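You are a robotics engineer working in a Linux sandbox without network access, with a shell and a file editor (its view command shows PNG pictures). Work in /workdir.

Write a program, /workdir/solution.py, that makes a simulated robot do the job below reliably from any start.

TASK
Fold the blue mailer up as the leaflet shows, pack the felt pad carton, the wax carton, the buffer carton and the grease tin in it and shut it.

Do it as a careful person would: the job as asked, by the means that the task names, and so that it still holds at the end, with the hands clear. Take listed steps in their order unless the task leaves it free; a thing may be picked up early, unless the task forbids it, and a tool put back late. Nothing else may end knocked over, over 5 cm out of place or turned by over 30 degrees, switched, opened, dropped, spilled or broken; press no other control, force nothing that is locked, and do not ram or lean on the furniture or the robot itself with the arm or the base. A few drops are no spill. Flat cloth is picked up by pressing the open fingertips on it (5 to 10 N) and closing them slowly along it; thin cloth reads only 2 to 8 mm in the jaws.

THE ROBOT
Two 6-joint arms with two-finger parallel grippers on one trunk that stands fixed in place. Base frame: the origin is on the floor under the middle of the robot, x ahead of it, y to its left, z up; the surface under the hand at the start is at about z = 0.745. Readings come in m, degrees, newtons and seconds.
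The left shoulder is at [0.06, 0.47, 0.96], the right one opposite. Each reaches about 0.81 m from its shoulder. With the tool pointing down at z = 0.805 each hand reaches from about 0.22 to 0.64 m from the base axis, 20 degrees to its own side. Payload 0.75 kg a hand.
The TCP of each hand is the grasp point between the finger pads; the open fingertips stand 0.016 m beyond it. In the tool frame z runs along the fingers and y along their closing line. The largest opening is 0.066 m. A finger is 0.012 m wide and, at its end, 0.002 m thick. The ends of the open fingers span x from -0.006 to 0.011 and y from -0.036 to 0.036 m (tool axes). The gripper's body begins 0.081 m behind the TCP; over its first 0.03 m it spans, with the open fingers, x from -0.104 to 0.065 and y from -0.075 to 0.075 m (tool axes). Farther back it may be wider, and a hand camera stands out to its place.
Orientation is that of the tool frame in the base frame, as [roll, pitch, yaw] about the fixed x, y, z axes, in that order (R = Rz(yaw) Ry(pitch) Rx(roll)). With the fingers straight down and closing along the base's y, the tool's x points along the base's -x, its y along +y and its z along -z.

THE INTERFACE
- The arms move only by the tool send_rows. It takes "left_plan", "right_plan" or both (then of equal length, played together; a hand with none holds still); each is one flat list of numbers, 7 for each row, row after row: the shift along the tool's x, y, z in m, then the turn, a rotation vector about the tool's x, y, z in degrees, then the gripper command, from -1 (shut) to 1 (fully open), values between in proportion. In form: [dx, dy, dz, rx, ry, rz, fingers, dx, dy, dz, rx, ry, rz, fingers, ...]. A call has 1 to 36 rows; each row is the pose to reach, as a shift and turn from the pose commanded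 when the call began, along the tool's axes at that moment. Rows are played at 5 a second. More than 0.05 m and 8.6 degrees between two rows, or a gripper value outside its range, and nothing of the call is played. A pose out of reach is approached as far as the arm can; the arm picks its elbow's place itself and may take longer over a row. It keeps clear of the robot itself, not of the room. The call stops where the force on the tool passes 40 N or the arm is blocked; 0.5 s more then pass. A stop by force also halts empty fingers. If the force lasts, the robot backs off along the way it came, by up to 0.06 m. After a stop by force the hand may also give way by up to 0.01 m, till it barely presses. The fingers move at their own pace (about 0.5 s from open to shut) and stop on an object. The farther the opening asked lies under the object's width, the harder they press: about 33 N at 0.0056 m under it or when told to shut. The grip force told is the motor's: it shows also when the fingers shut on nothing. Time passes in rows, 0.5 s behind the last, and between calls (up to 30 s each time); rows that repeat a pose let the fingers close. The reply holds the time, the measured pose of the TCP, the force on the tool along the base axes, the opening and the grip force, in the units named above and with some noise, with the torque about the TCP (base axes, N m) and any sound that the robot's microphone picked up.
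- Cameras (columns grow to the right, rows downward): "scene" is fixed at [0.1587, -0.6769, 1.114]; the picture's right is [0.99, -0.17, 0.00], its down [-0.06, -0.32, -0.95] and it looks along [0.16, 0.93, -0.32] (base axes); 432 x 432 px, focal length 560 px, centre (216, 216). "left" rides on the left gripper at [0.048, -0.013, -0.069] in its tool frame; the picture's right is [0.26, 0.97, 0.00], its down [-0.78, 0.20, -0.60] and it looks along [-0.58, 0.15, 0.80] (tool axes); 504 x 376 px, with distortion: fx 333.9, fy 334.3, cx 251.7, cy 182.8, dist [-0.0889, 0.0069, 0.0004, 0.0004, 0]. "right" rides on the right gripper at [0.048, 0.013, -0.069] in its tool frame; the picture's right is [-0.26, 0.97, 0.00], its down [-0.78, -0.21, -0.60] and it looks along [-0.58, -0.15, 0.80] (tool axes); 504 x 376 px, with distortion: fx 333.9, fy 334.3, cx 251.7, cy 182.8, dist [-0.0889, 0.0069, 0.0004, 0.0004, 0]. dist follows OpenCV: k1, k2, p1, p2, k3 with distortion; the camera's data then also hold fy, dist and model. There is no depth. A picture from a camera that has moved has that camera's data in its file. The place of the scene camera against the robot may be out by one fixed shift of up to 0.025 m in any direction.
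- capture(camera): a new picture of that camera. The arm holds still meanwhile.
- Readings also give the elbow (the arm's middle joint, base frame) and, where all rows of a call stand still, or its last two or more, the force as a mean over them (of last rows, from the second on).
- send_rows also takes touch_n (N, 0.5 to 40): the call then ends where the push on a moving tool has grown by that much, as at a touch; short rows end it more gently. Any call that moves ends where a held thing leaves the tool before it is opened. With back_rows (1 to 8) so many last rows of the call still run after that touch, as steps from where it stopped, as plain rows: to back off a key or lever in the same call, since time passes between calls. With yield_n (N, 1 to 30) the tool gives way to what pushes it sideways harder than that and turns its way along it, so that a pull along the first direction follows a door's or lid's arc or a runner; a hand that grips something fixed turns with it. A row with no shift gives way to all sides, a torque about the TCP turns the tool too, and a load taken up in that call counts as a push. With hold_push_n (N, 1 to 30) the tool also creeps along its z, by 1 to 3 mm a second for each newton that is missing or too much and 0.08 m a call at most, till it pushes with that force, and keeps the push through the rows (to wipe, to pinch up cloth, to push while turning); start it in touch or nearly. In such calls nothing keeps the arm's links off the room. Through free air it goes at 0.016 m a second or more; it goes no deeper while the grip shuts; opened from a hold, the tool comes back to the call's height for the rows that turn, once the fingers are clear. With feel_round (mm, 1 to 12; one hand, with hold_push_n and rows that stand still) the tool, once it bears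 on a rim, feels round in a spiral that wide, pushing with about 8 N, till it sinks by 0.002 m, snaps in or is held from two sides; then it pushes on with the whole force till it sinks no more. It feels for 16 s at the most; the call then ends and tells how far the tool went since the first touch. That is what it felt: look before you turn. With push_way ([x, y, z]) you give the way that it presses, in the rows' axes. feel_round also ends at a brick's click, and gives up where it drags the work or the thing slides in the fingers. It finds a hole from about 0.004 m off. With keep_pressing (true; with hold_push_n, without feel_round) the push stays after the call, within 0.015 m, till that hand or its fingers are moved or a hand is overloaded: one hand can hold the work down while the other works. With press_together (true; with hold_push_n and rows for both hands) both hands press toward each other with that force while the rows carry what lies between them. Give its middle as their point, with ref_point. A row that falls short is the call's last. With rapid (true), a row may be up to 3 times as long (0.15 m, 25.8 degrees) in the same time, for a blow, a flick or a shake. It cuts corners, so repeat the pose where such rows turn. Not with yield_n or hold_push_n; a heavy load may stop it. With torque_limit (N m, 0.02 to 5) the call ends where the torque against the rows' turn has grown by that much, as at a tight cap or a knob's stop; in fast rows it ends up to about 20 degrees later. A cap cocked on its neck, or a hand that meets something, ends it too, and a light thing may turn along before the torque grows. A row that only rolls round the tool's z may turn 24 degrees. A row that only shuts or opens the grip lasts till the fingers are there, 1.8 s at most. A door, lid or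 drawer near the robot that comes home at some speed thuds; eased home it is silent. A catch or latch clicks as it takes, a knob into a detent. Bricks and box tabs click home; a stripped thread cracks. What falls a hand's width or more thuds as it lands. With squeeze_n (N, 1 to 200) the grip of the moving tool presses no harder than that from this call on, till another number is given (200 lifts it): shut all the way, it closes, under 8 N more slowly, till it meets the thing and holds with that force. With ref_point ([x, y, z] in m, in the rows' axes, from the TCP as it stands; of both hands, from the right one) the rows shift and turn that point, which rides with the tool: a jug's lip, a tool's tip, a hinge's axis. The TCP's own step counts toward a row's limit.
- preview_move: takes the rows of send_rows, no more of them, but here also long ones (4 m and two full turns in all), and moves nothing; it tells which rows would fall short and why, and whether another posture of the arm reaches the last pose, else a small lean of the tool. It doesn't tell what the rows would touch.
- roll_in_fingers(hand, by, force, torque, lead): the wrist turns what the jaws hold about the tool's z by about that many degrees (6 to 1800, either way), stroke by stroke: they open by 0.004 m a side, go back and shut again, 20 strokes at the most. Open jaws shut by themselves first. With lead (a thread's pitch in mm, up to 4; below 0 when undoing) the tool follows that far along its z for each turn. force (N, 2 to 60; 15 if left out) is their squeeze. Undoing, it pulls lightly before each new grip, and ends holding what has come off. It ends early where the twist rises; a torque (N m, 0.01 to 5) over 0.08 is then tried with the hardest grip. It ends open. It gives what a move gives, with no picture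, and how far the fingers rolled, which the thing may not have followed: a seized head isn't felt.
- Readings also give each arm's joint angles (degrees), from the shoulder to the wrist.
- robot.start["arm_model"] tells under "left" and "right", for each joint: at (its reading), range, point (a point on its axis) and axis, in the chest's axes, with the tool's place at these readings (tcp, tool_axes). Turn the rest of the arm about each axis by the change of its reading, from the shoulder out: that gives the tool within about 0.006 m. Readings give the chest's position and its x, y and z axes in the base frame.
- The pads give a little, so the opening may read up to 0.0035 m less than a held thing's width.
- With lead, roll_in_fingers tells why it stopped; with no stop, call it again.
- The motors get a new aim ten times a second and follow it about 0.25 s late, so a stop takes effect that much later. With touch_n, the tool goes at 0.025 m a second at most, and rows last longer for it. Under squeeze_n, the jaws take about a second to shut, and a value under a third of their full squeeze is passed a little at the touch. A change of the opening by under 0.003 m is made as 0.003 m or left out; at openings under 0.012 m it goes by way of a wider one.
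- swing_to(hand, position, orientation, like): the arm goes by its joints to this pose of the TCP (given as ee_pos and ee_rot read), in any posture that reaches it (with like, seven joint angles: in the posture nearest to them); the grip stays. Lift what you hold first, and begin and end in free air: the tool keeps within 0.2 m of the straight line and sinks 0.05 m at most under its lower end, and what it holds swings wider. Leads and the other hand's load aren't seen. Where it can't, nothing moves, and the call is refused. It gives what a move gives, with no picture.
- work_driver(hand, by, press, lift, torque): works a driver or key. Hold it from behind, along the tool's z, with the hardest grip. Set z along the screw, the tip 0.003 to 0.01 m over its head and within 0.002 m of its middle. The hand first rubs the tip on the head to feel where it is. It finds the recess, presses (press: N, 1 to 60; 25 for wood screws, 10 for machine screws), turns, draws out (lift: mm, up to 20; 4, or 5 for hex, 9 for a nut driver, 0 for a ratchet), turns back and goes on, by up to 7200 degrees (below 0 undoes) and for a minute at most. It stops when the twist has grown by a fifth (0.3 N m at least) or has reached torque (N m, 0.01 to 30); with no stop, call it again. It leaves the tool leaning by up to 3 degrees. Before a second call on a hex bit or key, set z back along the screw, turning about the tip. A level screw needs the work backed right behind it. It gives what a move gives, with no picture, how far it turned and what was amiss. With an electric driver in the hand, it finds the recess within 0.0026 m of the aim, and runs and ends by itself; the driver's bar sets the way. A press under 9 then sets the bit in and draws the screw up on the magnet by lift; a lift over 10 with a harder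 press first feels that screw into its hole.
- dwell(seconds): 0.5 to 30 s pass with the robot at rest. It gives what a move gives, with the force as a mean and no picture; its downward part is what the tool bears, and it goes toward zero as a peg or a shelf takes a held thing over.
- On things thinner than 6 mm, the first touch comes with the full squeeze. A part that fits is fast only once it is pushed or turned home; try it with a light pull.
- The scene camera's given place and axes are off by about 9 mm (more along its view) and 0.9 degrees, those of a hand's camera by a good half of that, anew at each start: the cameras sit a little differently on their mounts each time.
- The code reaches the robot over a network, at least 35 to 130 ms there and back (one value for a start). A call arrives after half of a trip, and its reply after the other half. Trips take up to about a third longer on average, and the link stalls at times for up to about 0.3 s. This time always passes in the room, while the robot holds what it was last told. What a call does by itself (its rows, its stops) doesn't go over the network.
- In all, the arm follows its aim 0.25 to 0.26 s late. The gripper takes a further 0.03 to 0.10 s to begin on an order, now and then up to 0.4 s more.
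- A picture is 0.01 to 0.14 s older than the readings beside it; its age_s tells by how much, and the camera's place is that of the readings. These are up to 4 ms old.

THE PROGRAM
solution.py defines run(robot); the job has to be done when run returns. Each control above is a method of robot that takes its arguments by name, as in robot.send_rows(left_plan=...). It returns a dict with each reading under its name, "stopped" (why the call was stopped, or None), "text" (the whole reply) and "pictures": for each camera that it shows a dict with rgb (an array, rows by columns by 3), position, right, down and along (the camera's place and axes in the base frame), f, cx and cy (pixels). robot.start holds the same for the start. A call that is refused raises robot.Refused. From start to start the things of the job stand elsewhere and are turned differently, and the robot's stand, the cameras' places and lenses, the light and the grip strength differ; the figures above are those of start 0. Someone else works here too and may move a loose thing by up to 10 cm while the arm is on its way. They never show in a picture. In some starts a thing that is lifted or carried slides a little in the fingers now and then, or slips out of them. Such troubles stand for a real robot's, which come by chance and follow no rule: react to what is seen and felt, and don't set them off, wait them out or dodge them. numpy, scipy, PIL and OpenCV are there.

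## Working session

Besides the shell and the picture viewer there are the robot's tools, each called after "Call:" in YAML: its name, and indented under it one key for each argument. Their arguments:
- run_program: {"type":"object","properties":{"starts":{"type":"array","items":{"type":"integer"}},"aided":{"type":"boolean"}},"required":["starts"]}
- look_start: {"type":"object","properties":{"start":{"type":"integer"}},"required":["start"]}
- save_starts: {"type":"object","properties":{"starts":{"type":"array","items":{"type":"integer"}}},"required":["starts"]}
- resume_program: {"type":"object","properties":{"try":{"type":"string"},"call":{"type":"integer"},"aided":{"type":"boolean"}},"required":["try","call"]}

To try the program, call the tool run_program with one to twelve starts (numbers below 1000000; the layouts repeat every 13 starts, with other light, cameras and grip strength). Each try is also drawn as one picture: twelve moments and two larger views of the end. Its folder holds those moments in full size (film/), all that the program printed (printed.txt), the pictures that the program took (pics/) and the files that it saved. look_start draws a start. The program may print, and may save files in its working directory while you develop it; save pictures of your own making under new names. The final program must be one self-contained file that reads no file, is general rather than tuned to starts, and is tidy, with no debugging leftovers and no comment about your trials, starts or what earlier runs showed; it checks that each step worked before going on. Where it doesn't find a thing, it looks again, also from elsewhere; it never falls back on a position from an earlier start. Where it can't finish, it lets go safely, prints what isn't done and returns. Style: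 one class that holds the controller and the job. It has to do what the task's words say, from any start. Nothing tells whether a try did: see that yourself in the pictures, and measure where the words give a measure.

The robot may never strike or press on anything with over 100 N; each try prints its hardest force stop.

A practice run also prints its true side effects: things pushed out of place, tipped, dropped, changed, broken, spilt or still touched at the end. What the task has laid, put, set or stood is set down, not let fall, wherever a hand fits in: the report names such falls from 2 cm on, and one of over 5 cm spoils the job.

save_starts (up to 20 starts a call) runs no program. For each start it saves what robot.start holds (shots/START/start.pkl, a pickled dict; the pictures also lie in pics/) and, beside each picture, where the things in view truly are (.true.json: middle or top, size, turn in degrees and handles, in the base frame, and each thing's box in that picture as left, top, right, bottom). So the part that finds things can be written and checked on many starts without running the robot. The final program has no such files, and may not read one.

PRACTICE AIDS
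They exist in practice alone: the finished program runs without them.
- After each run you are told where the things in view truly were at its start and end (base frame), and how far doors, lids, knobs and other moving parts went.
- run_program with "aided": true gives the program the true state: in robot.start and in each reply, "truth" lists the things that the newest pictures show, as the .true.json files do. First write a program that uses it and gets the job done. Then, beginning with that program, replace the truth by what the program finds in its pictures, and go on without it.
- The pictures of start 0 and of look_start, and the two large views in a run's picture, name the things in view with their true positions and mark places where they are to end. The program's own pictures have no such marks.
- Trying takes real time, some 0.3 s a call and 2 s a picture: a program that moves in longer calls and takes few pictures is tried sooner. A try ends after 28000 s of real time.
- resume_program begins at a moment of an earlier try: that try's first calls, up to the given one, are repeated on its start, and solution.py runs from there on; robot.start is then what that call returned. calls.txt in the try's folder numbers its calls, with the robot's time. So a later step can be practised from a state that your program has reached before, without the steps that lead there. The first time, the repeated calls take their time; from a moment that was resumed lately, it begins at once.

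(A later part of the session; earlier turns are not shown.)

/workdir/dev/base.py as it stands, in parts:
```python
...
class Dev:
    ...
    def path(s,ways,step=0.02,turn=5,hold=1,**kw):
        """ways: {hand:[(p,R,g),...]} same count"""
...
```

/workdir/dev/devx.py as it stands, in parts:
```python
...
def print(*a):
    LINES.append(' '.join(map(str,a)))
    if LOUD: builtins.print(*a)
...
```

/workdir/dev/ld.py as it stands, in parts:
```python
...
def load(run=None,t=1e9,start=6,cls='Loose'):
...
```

View /tmp/chk.png

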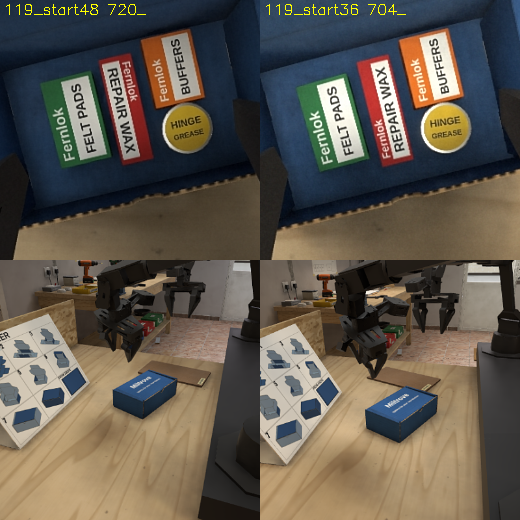

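Call:
run_program:
  starts: [37,39,41,51]

```text
start 37: the program ran to its end; ended at 1534 s after 893 calls; force stops 0; side effects: none; picture: runs/120_start37/film.png
truly, at the start (base frame, m): blue mailer middle [0.374, 0.177, 0.746], turned -72.0 degrees; felt pad carton middle [0.335, -0.14, 0.763], turned 88.0 degrees; blue mailer inside top [0.378, 0.178, 0.748], turned -72.0 degrees; wax carton middle [0.403, -0.142, 0.763], turned 88.0 degrees; buffer carton middle [0.469, -0.145, 0.763], turned 88.0 degrees; grease tin middle [0.54, -0.105, 0.763], turned 88.0 degrees; spares board middle [0.433, -0.143, 0.749], turned 88.0 degrees; blue mailer right inner wall middle [0.439, -0.02, 0.746], turned to 0.0 degrees (shut 90.0, open 0.0); blue mailer front wall middle [0.285, 0.148, 0.746], turned to 0.0 degrees (shut 90.0, open 0.0); blue mailer right wall top middle [0.428, 0.014, 0.746], turned to 0.0 degrees (shut 90.0, open 0.0); blue mailer right front ear middle [0.326, 0.027, 0.746], turned to -0.0 degrees (shut 90.0, open 0.0); blue mailer right outer wall middle [0.417, 0.048, 0.746], turned to 0.0 degrees (shut 90.0, open 0.0); blue mailer back wall middle [0.464, 0.206, 0.746], turned to -0.0 degrees (shut 90.0, open 0.0); blue mailer left front ear middle [0.246, 0.269, 0.746], turned to -0.0 degrees (shut 90.0, open 0.0); blue mailer right back ear middle [0.502, 0.085, 0.746], turned to 0.0 degrees (shut 90.0, open 0.0); blue mailer left outer wall middle [0.332, 0.306, 0.746], turned to 0.0 degrees (shut 90.0, open 0.0)
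truly, at the end (base frame, m): blue mailer left wall top middle [0.457, 0.191, 0.812], turned to 81.1 degrees (shut 90.0, open 0.0); blue mailer left lid wing middle [0.454, 0.182, 0.785], turned to 92.9 degrees (shut 90.0, open 0.0); blue mailer left outer wall middle [0.458, 0.194, 0.779], turned to 89.6 degrees (shut 90.0, open 0.0); blue mailer left inner wall middle [0.456, 0.187, 0.781], turned to 98.1 degrees (shut 90.0, open 0.0); blue mailer right wall top middle [0.379, 0.006, 0.812], turned to 82.9 degrees (shut 90.0, open 0.0); blue mailer lid middle [0.419, 0.098, 0.809], turned to 91.3 degrees (shut 90.0, open 0.0); blue mailer right lid wing middle [0.384, 0.014, 0.785], turned to 92.4 degrees (shut 90.0, open 0.0); blue mailer right outer wall middle [0.378, 0.003, 0.779], turned to 89.7 degrees (shut 90.0, open 0.0); blue mailer right inner wall middle [0.381, 0.009, 0.78], turned to 97.4 degrees (shut 90.0, open 0.0); blue mailer front wall middle [0.361, 0.123, 0.779], turned to 89.3 degrees (shut 90.0, open 0.0); blue mailer tuck flap middle [0.364, 0.121, 0.778], turned to 88.3 degrees (shut 90.0, open 0.0); blue mailer back wall middle [0.474, 0.075, 0.779], turned to 91.0 degrees (shut 90.0, open 0.0); spares board middle [0.429, -0.131, 0.749], turned 81.0 degrees; mailer leaflet middle [0.854, 0.205, 0.878], turned -94.0 degrees
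truly, parts that move: blue mailer right inner wall turns from 90 (shut) to 0 (open) degrees: 0 at the start, -0.6 to 118.6 on the way, 97.4 at the end; blue mailer front wall turns from 90 (shut) to 0 (open) degrees: 0 at the start, 0 to 148.5 on the way, 89.3 at the end; blue mailer right wall top turns from 90 (shut) to 0 (open) degrees: 0 at the start, -0.1 to 109.2 on the way, 82.9 at the end; blue mailer right front ear turns from 90 (shut) to 0 (open) degrees: -0 at the start, -9.9 to 162 on the way, 89.6 at the end; blue mailer right outer wall turns from 90 (shut) to 0 (open) degrees: 0 at the start, 0 to 90.4 on the way, 89.7 at the end; blue mailer back wall turns from 90 (shut) to 0 (open) degrees: -0 at the start, -0 to 147.3 on the way, 91 at the end; blue mailer left front ear turns from 90 (shut) to 0 (open) degrees: -0 at the start, -34 to 161.8 on the way, 89.6 at the end; blue mailer right back ear turns from 90 (shut) to 0 (open) degrees: 0 at the start, -9.3 to 150 on the way, 89.6 at the end
The mailer is folded, packed and shut.

start 39: the program ran to its end; ended at 1669 s after 950 calls; force stops 5, the hardest at 43 N; side effects: none; picture: runs/120_start39/film.png
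truly, at the start (base frame, m): blue mailer middle [0.284, 0.305, 0.746], turned -96.0 degrees; felt pad carton middle [0.331, -0.221, 0.763], turned 160.0 degrees; blue mailer inside top [0.288, 0.305, 0.748], turned -96.0 degrees; wax carton middle [0.354, -0.157, 0.763], turned 160.0 degrees; buffer carton middle [0.376, -0.095, 0.763], turned 160.0 degrees; grease tin middle [0.361, -0.015, 0.763], turned 160.0 degrees; spares board middle [0.364, -0.129, 0.749], turned 160.0 degrees; blue mailer back wall middle [0.377, 0.295, 0.746], turned to -0.0 degrees (shut 90.0, open 0.0); blue mailer lid middle [0.469, 0.284, 0.746], turned to -0.0 degrees (shut 90.0, open 0.0); blue mailer left back ear middle [0.39, 0.421, 0.746], turned to 0.0 degrees (shut 90.0, open 0.0); blue mailer left lid wing middle [0.483, 0.4, 0.746], turned to 0.0 degrees (shut 90.0, open 0.0); blue mailer tuck flap middle [0.557, 0.275, 0.746], turned to -0.0 degrees (shut 90.0, open 0.0); blue mailer right lid wing middle [0.457, 0.169, 0.746], turned to 0.0 degrees (shut 90.0, open 0.0); blue mailer right back ear middle [0.362, 0.168, 0.746], turned to 0.0 degrees (shut 90.0, open 0.0); blue mailer left outer wall middle [0.299, 0.44, 0.746], turned to 0.0 degrees (shut 90.0, open 0.0); blue mailer right inner wall middle [0.261, 0.099, 0.746], turned to 0.0 degrees (shut 90.0, open 0.0)
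truly, at the end (base frame, m): blue mailer left wall top middle [0.441, 0.299, 0.812], turned to 80.2 degrees (shut 90.0, open 0.0); blue mailer left lid wing middle [0.439, 0.29, 0.785], turned to 92.9 degrees (shut 90.0, open 0.0); blue mailer left outer wall middle [0.442, 0.302, 0.779], turned to 89.7 degrees (shut 90.0, open 0.0); blue mailer left inner wall middle [0.44, 0.296, 0.781], turned to 99.1 degrees (shut 90.0, open 0.0); blue mailer right wall top middle [0.379, 0.109, 0.812], turned to 81.6 degrees (shut 90.0, open 0.0); blue mailer lid middle [0.411, 0.204, 0.809], turned to 91.1 degrees (shut 90.0, open 0.0); blue mailer right lid wing middle [0.383, 0.117, 0.785], turned to 93.3 degrees (shut 90.0, open 0.0); blue mailer right outer wall middle [0.378, 0.105, 0.779], turned to 89.7 degrees (shut 90.0, open 0.0); blue mailer right inner wall middle [0.38, 0.112, 0.78], turned to 98.3 degrees (shut 90.0, open 0.0); blue mailer front wall middle [0.351, 0.223, 0.779], turned to 89.3 degrees (shut 90.0, open 0.0); blue mailer tuck flap middle [0.354, 0.222, 0.778], turned to 88.5 degrees (shut 90.0, open 0.0); blue mailer back wall middle [0.468, 0.185, 0.779], turned to 91.1 degrees (shut 90.0, open 0.0); spares board middle [0.368, -0.12, 0.749], turned 157.0 degrees; mailer leaflet middle [0.708, 0.356, 0.878], turned -83.0 degrees
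truly, parts that move: blue mailer back wall turns from 90 (shut) to 0 (open) degrees: -0 at the start, -0 to 147.7 on the way, 91.1 at the end; blue mailer lid turns from 90 (shut) to 0 (open) degrees: -0 at the start, -3.7 to 91.5 on the way, 91.1 at the end; blue mailer left back ear turns from 90 (shut) to 0 (open) degrees: 0 at the start, -31.1 to 161.9 on the way, 89.6 at the end; blue mailer left lid wing turns from 90 (shut) to 0 (open) degrees: 0 at the start, 0 to 172 on the way, 92.9 at the end; blue mailer tuck flap turns from 90 (shut) to 0 (open) degrees: -0 at the start, -1 to 142 on the way, 88.5 at the end; blue mailer right lid wing turns from 90 (shut) to 0 (open) degrees: 0 at the start, 0 to 172 on the way, 93.3 at the end; blue mailer right back ear turns from 90 (shut) to 0 (open) degrees: 0 at the start, -21.8 to 145.4 on the way, 89.6 at the end; blue mailer left outer wall turns from 90 (shut) to 0 (open) degrees: 0 at the start, 0 to 90.4 on the way, 89.7 at the end
front wall up: the left arm was stopped: stopped in row 4 (left hand): the force on the tool passed its limit at 40 N (the readings are from after the stop); the commanded pose is now the measured one
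front wall up: the left arm was stopped: stopped in row 3 (left hand): the force on the tool passed its limit at 40 N (the readings are from after the stop); the commanded pose is now the measured one
front wall up: the left arm was stopped: stopped in row 3 (left hand): the force on the tool passed its limit at 40 N (the readings are from after the stop); the commanded pose is now the measured one
board back in its place: the right arm was stopped: stopped in row 3 (right hand): the force on the tool passed its limit at 40 N (the readings are from after the stop); the commanded pose is now the measured one
board back in its place: the right arm was stopped: stopped in row 3 (right hand): the force on the tool passed its limit at 43 N (the readings are from after the stop); the commanded pose is now the measured one
The mailer is folded, packed and shut.

start 41: the program ran to its end; ended at 1845 s after 1030 calls; force stops 1, the hardest at 40 N; side effects: none; picture: runs/120_start41/film.png
truly, at the start (base frame, m): blue mailer middle [0.316, 0.228, 0.746], turned -72.0 degrees; felt pad carton middle [0.39, -0.311, 0.763], turned -180.0 degrees; blue mailer inside top [0.32, 0.23, 0.748], turned -72.0 degrees; wax carton middle [0.39, -0.243, 0.763], turned -180.0 degrees; buffer carton middle [0.39, -0.177, 0.763], turned -180.0 degrees; grease tin middle [0.348, -0.107, 0.763], turned -180.0 degrees; blue mailer right back ear middle [0.444, 0.137, 0.746], turned to 0.0 degrees (shut 90.0, open 0.0); blue mailer right outer wall middle [0.359, 0.099, 0.746], turned to 0.0 degrees (shut 90.0, open 0.0); spares board middle [0.39, -0.213, 0.749], turned -180.0 degrees; blue mailer right wall top middle [0.37, 0.065, 0.746], turned to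 0.0 degrees (shut 90.0, open 0.0); blue mailer back wall middle [0.405, 0.258, 0.746], turned to -0.0 degrees (shut 90.0, open 0.0); blue mailer right inner wall middle [0.381, 0.032, 0.746], turned to 0.0 degrees (shut 90.0, open 0.0); blue mailer right front ear middle [0.268, 0.078, 0.746], turned to -0.0 degrees (shut 90.0, open 0.0); blue mailer right lid wing middle [0.53, 0.177, 0.746], turned to 0.0 degrees (shut 90.0, open 0.0); blue mailer front wall middle [0.227, 0.199, 0.746], turned to 0.0 degrees (shut 90.0, open 0.0); blue mailer lid middle [0.493, 0.287, 0.746], turned to -0.0 degrees (shut 90.0, open 0.0)
truly, at the end (base frame, m): blue mailer middle [0.424, 0.077, 0.746], turned -106.0 degrees; felt pad carton middle [0.439, 0.125, 0.757], turned -12.0 degrees; blue mailer inside top [0.427, 0.076, 0.748], turned -106.0 degrees; wax carton middle [0.431, 0.077, 0.757], turned 164.0 degrees; buffer carton middle [0.44, 0.027, 0.757], turned 163.0 degrees; grease tin middle [0.394, 0.042, 0.757], turned 167.0 degrees; blue mailer left wall top middle [0.452, 0.173, 0.812], turned to 84.7 degrees (shut 90.0, open 0.0); blue mailer left front ear middle [0.419, 0.183, 0.778], turned to 89.6 degrees (shut 90.0, open 0.0); blue mailer left lid wing middle [0.513, 0.172, 0.872], turned to 0.9 degrees (shut 90.0, open 0.0); blue mailer left inner wall middle [0.45, 0.17, 0.78], turned to 94.6 degrees (shut 90.0, open 0.0); blue mailer left outer wall middle [0.452, 0.177, 0.779], turned to 89.6 degrees (shut 90.0, open 0.0); blue mailer tuck flap middle [0.453, 0.069, 0.937], turned to 76.5 degrees (shut 90.0, open 0.0); blue mailer front wall middle [0.365, 0.094, 0.779], turned to 90.3 degrees (shut 90.0, open 0.0); blue mailer lid middle [0.481, 0.06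, 0.871], turned to 0.5 degrees (shut 90.0, open 0.0); blue mailer back wall middle [0.482, 0.06, 0.779], turned to 90.4 degrees (shut 90.0, open 0.0); blue mailer right lid wing middle [0.431, -0.027, 0.872], turned to 77.0 degrees (shut 90.0, open 0.0)
truly, parts that move: blue mailer right back ear turns from 90 (shut) to 0 (open) degrees: 0 at the start, -10.2 to 144.8 on the way, 89.6 at the end; blue mailer right outer wall turns from 90 (shut) to 0 (open) degrees: 0 at the start, 0 to 90.4 on the way, 89.7 at the end; blue mailer right wall top turns from 90 (shut) to 0 (open) degrees: 0 at the start, 0 to 115.4 on the way, 80 at the end; blue mailer back wall turns from 90 (shut) to 0 (open) degrees: -0 at the start, -0 to 148 on the way, 90.4 at the end; blue mailer right inner wall turns from 90 (shut) to 0 (open) degrees: 0 at the start, -0.8 to 121.2 on the way, 99.3 at the end; blue mailer right front ear turns from 90 (shut) to 0 (open) degrees: -0 at the start, -10.1 to 167.9 on the way, 89.6 at the end; blue mailer right lid wing turns from 90 (shut) to 0 (open) degrees: 0 at the start, -5.8 to 143.6 on the way, 77 at the end; blue mailer front wall turns from 90 (shut) to 0 (open) degrees: 0 at the start, 0 to 148.5 on the way, 90.3 at the end
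front wall up: the left arm was stopped: stopped in row 5 (left hand): the force on the tool passed its limit at 40 N (the readings are from after the stop); the commanded pose is now the measured one
right side locked: the right arm was stopped: out of reach
buffer carton carried: the mailer has been moved
buffer carton carried: the mailer has been moved
Not done (no success in 3 tries): right wing folded, left wing folded, lid shut, board back in its place, lid still shut.

start 51: the program ran to its end; ended at 918 s after 518 calls; force stops 0; side effects: spares kit was pushed out of place; picture: runs/120_start51/film.png
truly, at the start (base frame, m): blue mailer middle [0.431, 0.313, 0.746], turned -71.0 degrees; felt pad carton middle [0.464, -0.048, 0.763], turned 46.0 degrees; blue mailer inside top [0.435, 0.315, 0.748], turned -71.0 degrees; wax carton middle [0.513, -0.095, 0.763], turned 46.0 degrees; buffer carton middle [0.56, -0.141, 0.763], turned 46.0 degrees; grease tin middle [0.64, -0.159, 0.763], turned 46.0 degrees; blue mailer front wall middle [0.342, 0.283, 0.746], turned to 0.0 degrees (shut 90.0, open 0.0); blue mailer right outer wall middle [0.475, 0.185, 0.746], turned to 0.0 degrees (shut 90.0, open 0.0); blue mailer right front ear middle [0.385, 0.163, 0.746], turned to -0.0 degrees (shut 90.0, open 0.0); blue mailer back wall middle [0.52, 0.344, 0.746], turned to -0.0 degrees (shut 90.0, open 0.0); blue mailer right wall top middle [0.487, 0.151, 0.746], turned to 0.0 degrees (shut 90.0, open 0.0); blue mailer right back ear middle [0.56, 0.223, 0.746], turned to 0.0 degrees (shut 90.0, open 0.0); blue mailer right inner wall middle [0.499, 0.117, 0.746], turned to 0.0 degrees (shut 90.0, open 0.0); blue mailer left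 outer wall middle [0.387, 0.442, 0.746], turned to 0.0 degrees (shut 90.0, open 0.0); blue mailer left front ear middle [0.302, 0.404, 0.746], turned to -0.0 degrees (shut 90.0, open 0.0); blue mailer left back ear middle [0.477, 0.464, 0.746], turned to 0.0 degrees (shut 90.0, open 0.0)
truly, at the end (base frame, m): blue mailer middle [0.323, 0.116, 0.801], turned -71.0 degrees; felt pad carton middle [0.426, -0.194, 0.763], turned 41.0 degrees; blue mailer inside top [0.326, 0.117, 0.798], turned -71.0 degrees; wax carton middle [0.471, -0.245, 0.763], turned 41.0 degrees; buffer carton middle [0.515, -0.294, 0.763], turned 41.0 degrees; grease tin middle [0.593, -0.318, 0.763], turned 42.0 degrees; blue mailer right front ear middle [0.369, 0.024, 0.856], turned to 87.1 degrees (shut 90.0, open 0.0); blue mailer left front ear middle [0.301, 0.217, 0.856], turned to 82.6 degrees (shut 90.0, open 0.0); blue mailer right wall top middle [0.416, -0.004, 0.827], turned to 31.6 degrees (shut 90.0, open 0.0); blue mailer right inner wall middle [0.421, 0.028, 0.834], turned to 71.7 degrees (shut 90.0, open 0.0); blue mailer right outer wall middle [0.385, 0.007, 0.813], turned to 52.1 degrees (shut 90.0, open 0.0); blue mailer left inner wall middle [0.258, 0.312, 0.803], turned to 1.2 degrees (shut 90.0, open 0.0); blue mailer left wall top middle [0.267, 0.278, 0.802], turned to 1.2 degrees (shut 90.0, open 0.0); blue mailer left outer wall middle [0.279, 0.244, 0.801], turned to 1.0 degrees (shut 90.0, open 0.0); blue mailer front wall middle [0.318, 0.114, 0.877], turned to 75.7 degrees (shut 90.0, open 0.0); blue mailer left back ear middle [0.343, 0.24, 0.772], turned to 66.5 degrees (shut 90.0, open 0.0)
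truly, parts that move: blue mailer front wall turns from 90 (shut) to 0 (open) degrees: 0 at the start, 0 to 148.3 on the way, 75.7 at the end; blue mailer right outer wall turns from 90 (shut) to 0 (open) degrees: 0 at the start, 0 to 91.4 on the way, 52.1 at the end; blue mailer right front ear turns from 90 (shut) to 0 (open) degrees: -0 at the start, -9.4 to 170.3 on the way, 87.1 at the end; blue mailer back wall turns from 90 (shut) to 0 (open) degrees: -0 at the start, -0 to 147.8 on the way, 62.4 at the end; blue mailer right wall top turns from 90 (shut) to 0 (open) degrees: 0 at the start, -2.1 to 113.8 on the way, 31.6 at the end; blue mailer right back ear turns from 90 (shut) to 0 (open) degrees: 0 at the start, -9.6 to 144.9 on the way, 74 at the end; blue mailer right inner wall turns from 90 (shut) to 0 (open) degrees: 0 at the start, -0.6 to 125.9 on the way, 71.7 at the end; blue mailer left outer wall turns from 90 (shut) to 0 (open) degrees: 0 at the start, 0 to 4.5 on the way, 1 at the end
right side locked: the right hand did not get hold
right side locked: the mailer is not made out
right side locked: the mailer is not made out
right side locked: the mailer is not made out
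Not done (the outcome cannot be seen): right side locked, left side raised, left side creased, left side locked, felt pad carton packed, wax carton packed, buffer carton packed, grease tin packed, flap folded, right wing folded, left wing folded, lid shut, board back in its place, lid still shut.
```

```bash
cd /workdir; ls runs | tail -5; for r in 39 41 51; do echo == $r; ls runs/120_start$r/film | tr '\n' ' '; echo; done; head -5 runs/120_start51/calls.txt; tail -3 runs/120_start51/calls.txt; cat runs/120_start51/pics/$(ls runs/120_start51/pics | grep json | tail -1) | head -c 700; cat dev/sheet.py
```

```text
119_start48
120_start37
120_start39
120_start41
120_start51
== 39
00_0s.png 01_221s.png 02_659s.png 03_833s.png 04_1095s.png 05_1258s.png 06_1332s.png 07_1433s.png 08_1515s.png 09_1568s.png 10_1649s.png 11_1669s.png 
== 41
00_0s.png 01_400s.png 02_766s.png 03_955s.png 04_1216s.png 05_1333s.png 06_1429s.png 07_1528s.png 08_1630s.png 09_1663s.png 10_1754s.png 11_1845s.png 
== 51
00_0s.png 01_87s.png 02_164s.png 03_320s.png 04_453s.png 05_535s.png 06_662s.png 07_755s.png 08_792s.png 09_850s.png 10_877s.png 11_918s.png 
1 0.2 s capture
2 0.3 s capture
3 1.1 s capture
4 4.3 s send_rows
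5 7.8 s send_rows
516 915.9 s swing_to
517 917.7 s send_rows
518 918.5 s swing_to
{"position": [0.3043, -0.0958, 1.1452], "right": [-0.3155, 0.8754, 0.3662], "down": [0.7665, 0.0076, 0.6422], "along": [0.5594, 0.4833, -0.6734], "f": 333.9, "cx": 251.7, "cy": 182.8, "fy": 334.3, "dist": [-0.0889, 0.0069, 0.0004, 0.0004, 0], "model": "radial", "age_s": 0.027}import sys,pickle,cv2,numpy as np,glob
def sheet(run,sel=None,cols=3,scale=1.0,gamma=1.0,out='/tmp/a.png'):
    d=glob.glob(f'/workdir/runs/{int(run):03d}_*')[0]
    C=pickle.load(open(d+'/caps.pkl','rb'))
    idx=list(range(len(C))) if sel is None else sel
    ims=[]
    for i in idx:
        c=C[i]; im=c['pic']['rgb'][:,:,::-1]
        if c['cam']!='scene' and c['pic']['down'][2]>0: im=im[::-1,::-1]
        if c['cam']=='scene': im=cv2.resize(np.ascontiguousarray(im),(376,376),interpolation=cv2.INTER_AREA); im=np.pad(im,((0,0),(64,64),(0,0)))
        im=(255*(im/255.)**gamma).astype(np.uint8); im=cv2.resize(im,None,fx=scale,fy=scale,interpolation=cv2.INTER_CUBIC if scale>1 else cv2.INTER_AREA)
        cv2.putText(im,f"{i} {c['cam'][0]} {c['tag']}",(3,14),0,0.5,(0,255,255),1); ims.append(im)
    while len(ims)%cols: ims.append(np.zeros_like(ims[0]))
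    cv2.imwrite(out,np.vstack([np.hstack(ims[r:r+cols]) for r in range(0,len(ims),cols)]))
if __name__=='__main__':
    a=sys.argv
    sel=None if len(a)<3 or a[2]=='all' else list(eval(a[2]))
    sheet(a[1],sel,int(a[3]) if len(a)>3 else 3,float(a[4]) if len(a)>4 else 1,float(a[5]) if len(a)>5 else 1)
```

View /workdir/runs/120_start51/film.png

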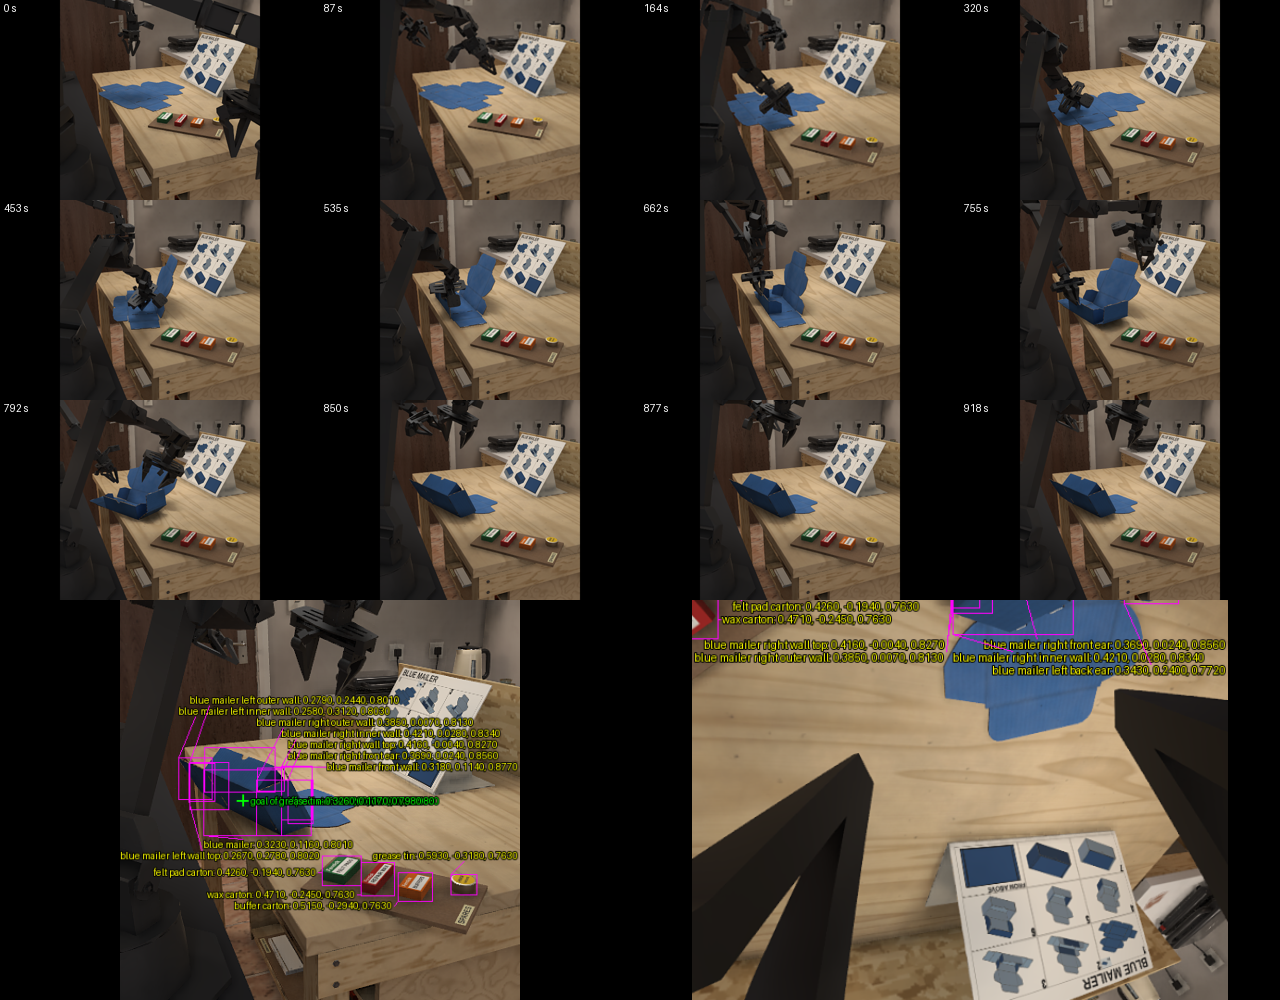

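```bash
cd /workdir && cat > dev/tp.py <<'E'
"""tp.py RUN T0 T1 [cams] [cols] [scale]: the program's pictures between two times."""
import sys,glob,cv2,json,numpy as np,os
a=sys.argv; d=glob.glob(f'/workdir/runs/{a[1]}')[0]; T={int(l.split()[0]):float(l.split()[1]) for l in open(d+'/calls.txt') if l.split()[0].isdigit()}
cams=a[4] if len(a)>4 else 'slr'; cols=int(a[5]) if len(a)>5 else 3; sc=float(a[6]) if len(a)>6 else .8; ims=[]
for p in sorted(glob.glob(d+'/pics/*.png'),key=lambda p:int(os.path.basename(p).split('_')[0])):
    n,c=os.path.basename(p)[:-4].split('_'); n=int(n); t=T.get(n,0)
    if float(a[2])<=t<=float(a[3]) and c[0] in cams:
        im=cv2.imread(p); J=json.load(open(p[:-3]+'json'))
        if c!='scene' and J['down'][2]>0: im=im[::-1,::-1]
        if c=='scene': im=np.pad(cv2.resize(im,(376,376),interpolation=cv2.INTER_AREA),((0,0),(64,64),(0,0)))
        im=cv2.resize((255*(im/255.)**.75).astype(np.uint8),None,fx=sc,fy=sc,interpolation=cv2.INTER_AREA); cv2.putText(im,f'{n} {c[0]} {t}',(3,14),0,.5,(0,255,255),1); ims.append(im)
print(len(ims))
while len(ims)%cols: ims.append(np.zeros_like(ims[0]))
cv2.imwrite('/tmp/a.png',np.vstack([np.hstack(ims[r:r+cols]) for r in range(0,len(ims),cols)]))
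E
awk '$2>660 && $2<850 {printf "%s:%s:%s ",$1,$2,substr($4,1,2)}' runs/120_start51/calls.txt; python3 dev/tp.py 120_start51 735 835 slr 3 0.8
```

```text
351:662.2:se 352:662.3:ca 353:662.3:ca 354:668.4:se 355:670.7:se 356:676.4:se 357:678.7:se 358:684.1:se 359:686.0:se 360:689.4:se 361:689.5:ca 362:689.5:ca 363:690.7:se 364:692.6:se 365:693.8:se 366:695.4:se 367:695.4:ca 368:695.5:ca 369:698.8:se 370:701.2:se 371:702.1:se 372:703.5:se 373:705.0:se 374:706.4:se 375:707.3:se 376:711.0:se 377:712.2:se 378:713.5:se 379:715.7:se 380:715.8:ca 381:715.8:ca 382:718.1:se 383:718.9:se 384:721.8:se 385:722.9:se 386:724.5:se 387:724.6:ca 388:724.6:ca 389:728.9:se 390:732.9:se 391:733.8:se 392:737.2:se 393:738.1:se 394:739.1:se 395:740.0:se 396:741.0:se 397:742.5:se 398:746.5:se 399:749.2:se 400:750.6:se 401:752.3:se 402:754.9:se 403:755.0:ca 404:755.0:ca 405:756.2:se 406:758.2:se 407:759.3:se 408:761.3:se 409:761.4:ca 410:761.4:ca 411:765.0:se 412:766.2:se 413:770.8:se 414:774.3:se 415:776.7:se 416:776.8:ca 417:776.8:ca 418:778.1:se 419:779.4:se 420:780.8:se 421:783.8:se 422:785.6:se 423:785.6:ca 424:785.7:ca 425:785.8:ca 426:789.6:se 427:791.5:se 428:791.6:ca 429:791.6:ca 430:793.7:se 431:795.2:se 432:797.8:se 433:799.2:se 434:799.2:ca 435:799.3:ca 436:802.6:se 437:804.6:se 438:805.5:se 439:810.7:se 440:816.8:se 441:817.6:sw 442:819.0:se 443:820.5:se 444:821.3:sw 445:822.1:sw 446:823.6:se 447:825.2:se 448:825.9:sw 449:829.5:se 450:833.7:se 451:836.1:se 452:836.1:ca 453:836.2:ca 454:836.3:ca 455:842.1:se 456:843.9:se 457:843.9:ca 458:844.0:ca 459:844.0:ca 460:848.5:se 461:849.9:se 12
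```

View /tmp/a.png

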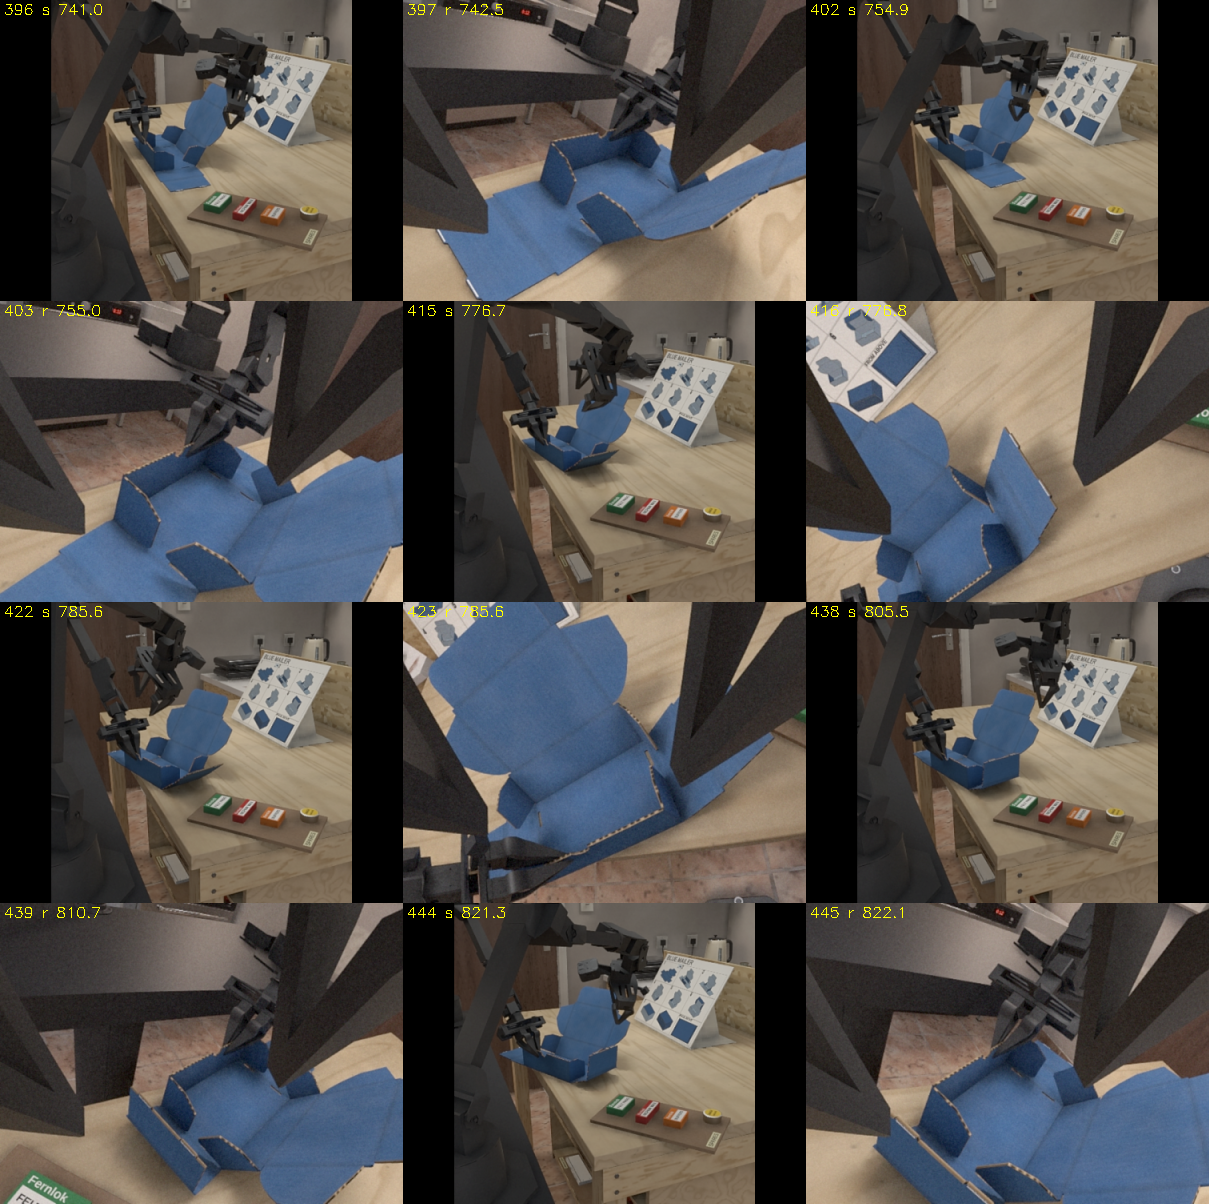

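```bash
cd /workdir && python3 - <<'E'
s=open('dev/tp.py').read()
s=s.replace("T={int(l.split()[0]):float(l.split()[1]) for l in open(d+'/calls.txt') if l.split()[0].isdigit()}","T=[(int(l.split()[0]),float(l.split()[1])) for l in open(d+'/calls.txt') if l.split()[-1]=='capture']")
s=s.replace("for p in sorted(glob.glob(d+'/pics/*.png'),key=lambda p:int(os.path.basename(p).split('_')[0])):","P=[p for p in sorted(glob.glob(d+'/pics/*.png'),key=lambda p:int(os.path.basename(p).split('_')[0])) if not os.path.basename(p).startswith('000')]; assert len(P)==len(T),(len(P),len(T))\nfor p,(n,t) in zip(P,T):")
s=s.replace("n,c=os.path.basename(p)[:-4].split('_'); n=int(n); t=T.get(n,0)","c=os.path.basename(p)[:-4].split('_')[1]")
open('dev/tp.py','w').write(s)
E
python3 dev/tp.py 120_start51 780 837 slr 3 0.8
```

```text
10
```

View /tmp/a.png

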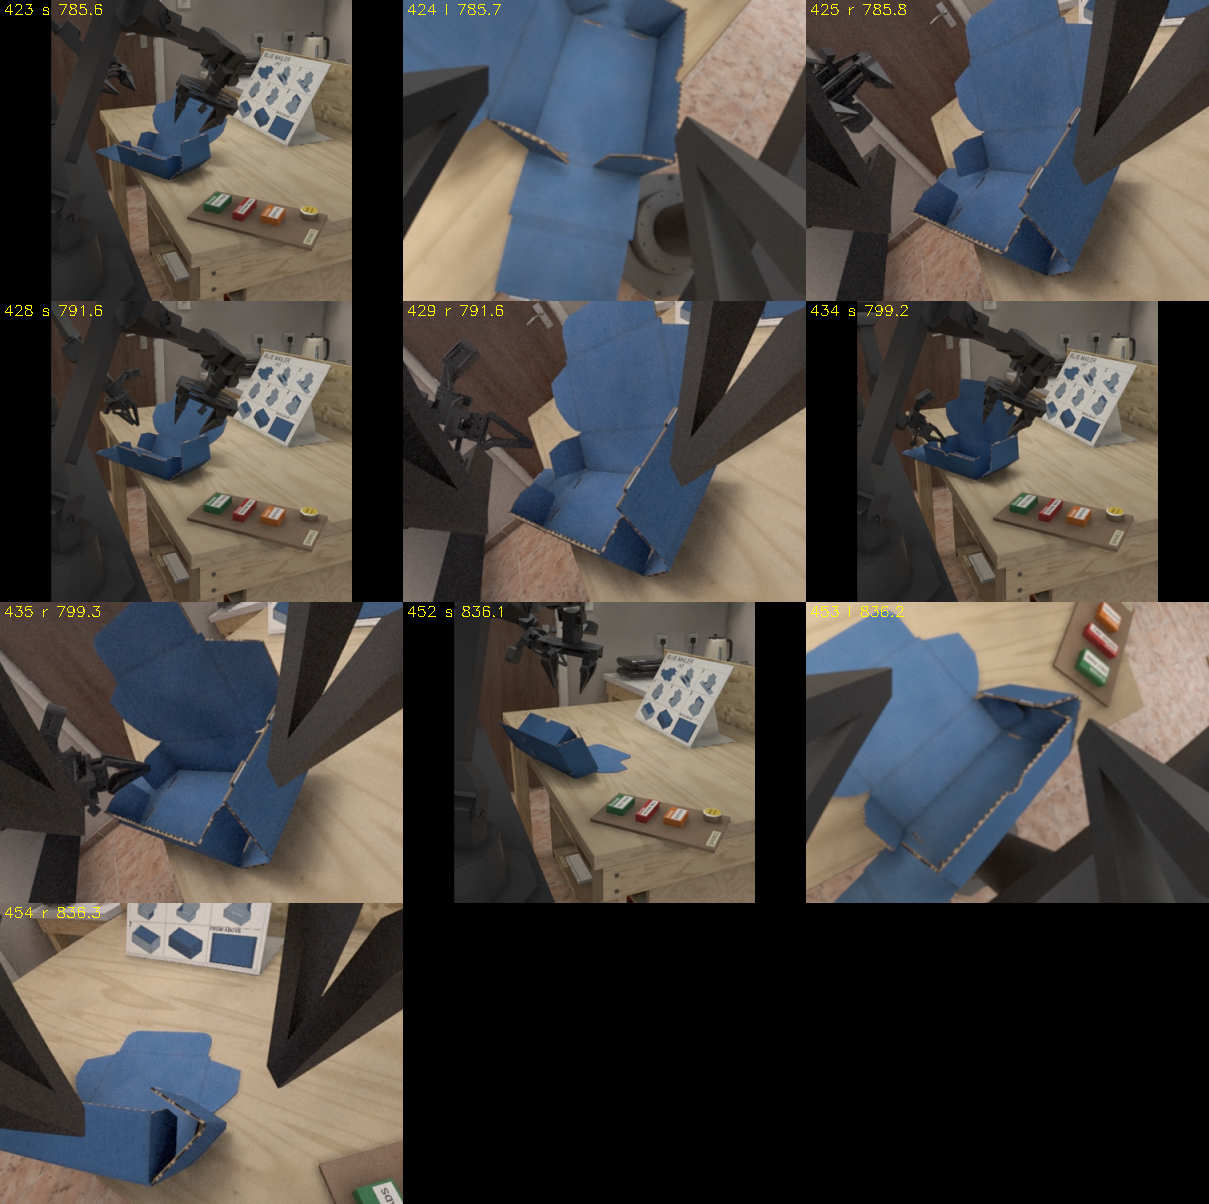

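```bash
cd /workdir && python3 dev/tp.py 120_start41 1655 1850 sr 4 0.62; awk '$2>1640 {printf "%s:%s:%s ",$1,$2,substr($4,1,2)}' runs/120_start41/calls.txt | head -c 900
```

```text
12
935:1641.6:se 936:1643.1:se 937:1646.4:se 938:1647.9:se 939:1648.1:ca 940:1648.2:ca 941:1648.4:ca 942:1652.7:se 943:1655.8:se 944:1659.7:se 945:1662.5:se 946:1662.7:ca 947:1662.8:ca 948:1665.7:se 949:1667.8:se 950:1669.0:se 951:1670.5:se 952:1670.6:ca 953:1670.8:ca 954:1676.1:se 955:1678.5:se 956:1680.4:se 957:1684.7:se 958:1685.5:se 959:1687.0:se 960:1689.0:se 961:1693.4:se 962:1697.1:se 963:1699.6:se 964:1703.5:se 965:1705.2:se 966:1707.4:se 967:1708.9:se 968:1711.4:se 969:1711.5:ca 970:1711.7:ca 971:1715.6:se 972:1717.7:se 973:1719.0:sw 974:1722.2:se 975:1724.7:se 976:1726.5:se 977:1729.8:se 978:1731.3:se 979:1733.4:se 980:1737.7:se 981:1741.8:se 982:1743.8:se 983:1746.1:se 984:1747.6:se 985:1750.9:se 986:1753.9:se 987:1754.1:ca 988:1754.3:ca 989:1758.0:se 990:1761.5:se 991:1762.8:se 992:1765.3:se 993:1767.2:se 994:1769.2:se 995:1770.7:se 996:1772.5:se 997:1777.7:se 998:1781.8:se 999:
```

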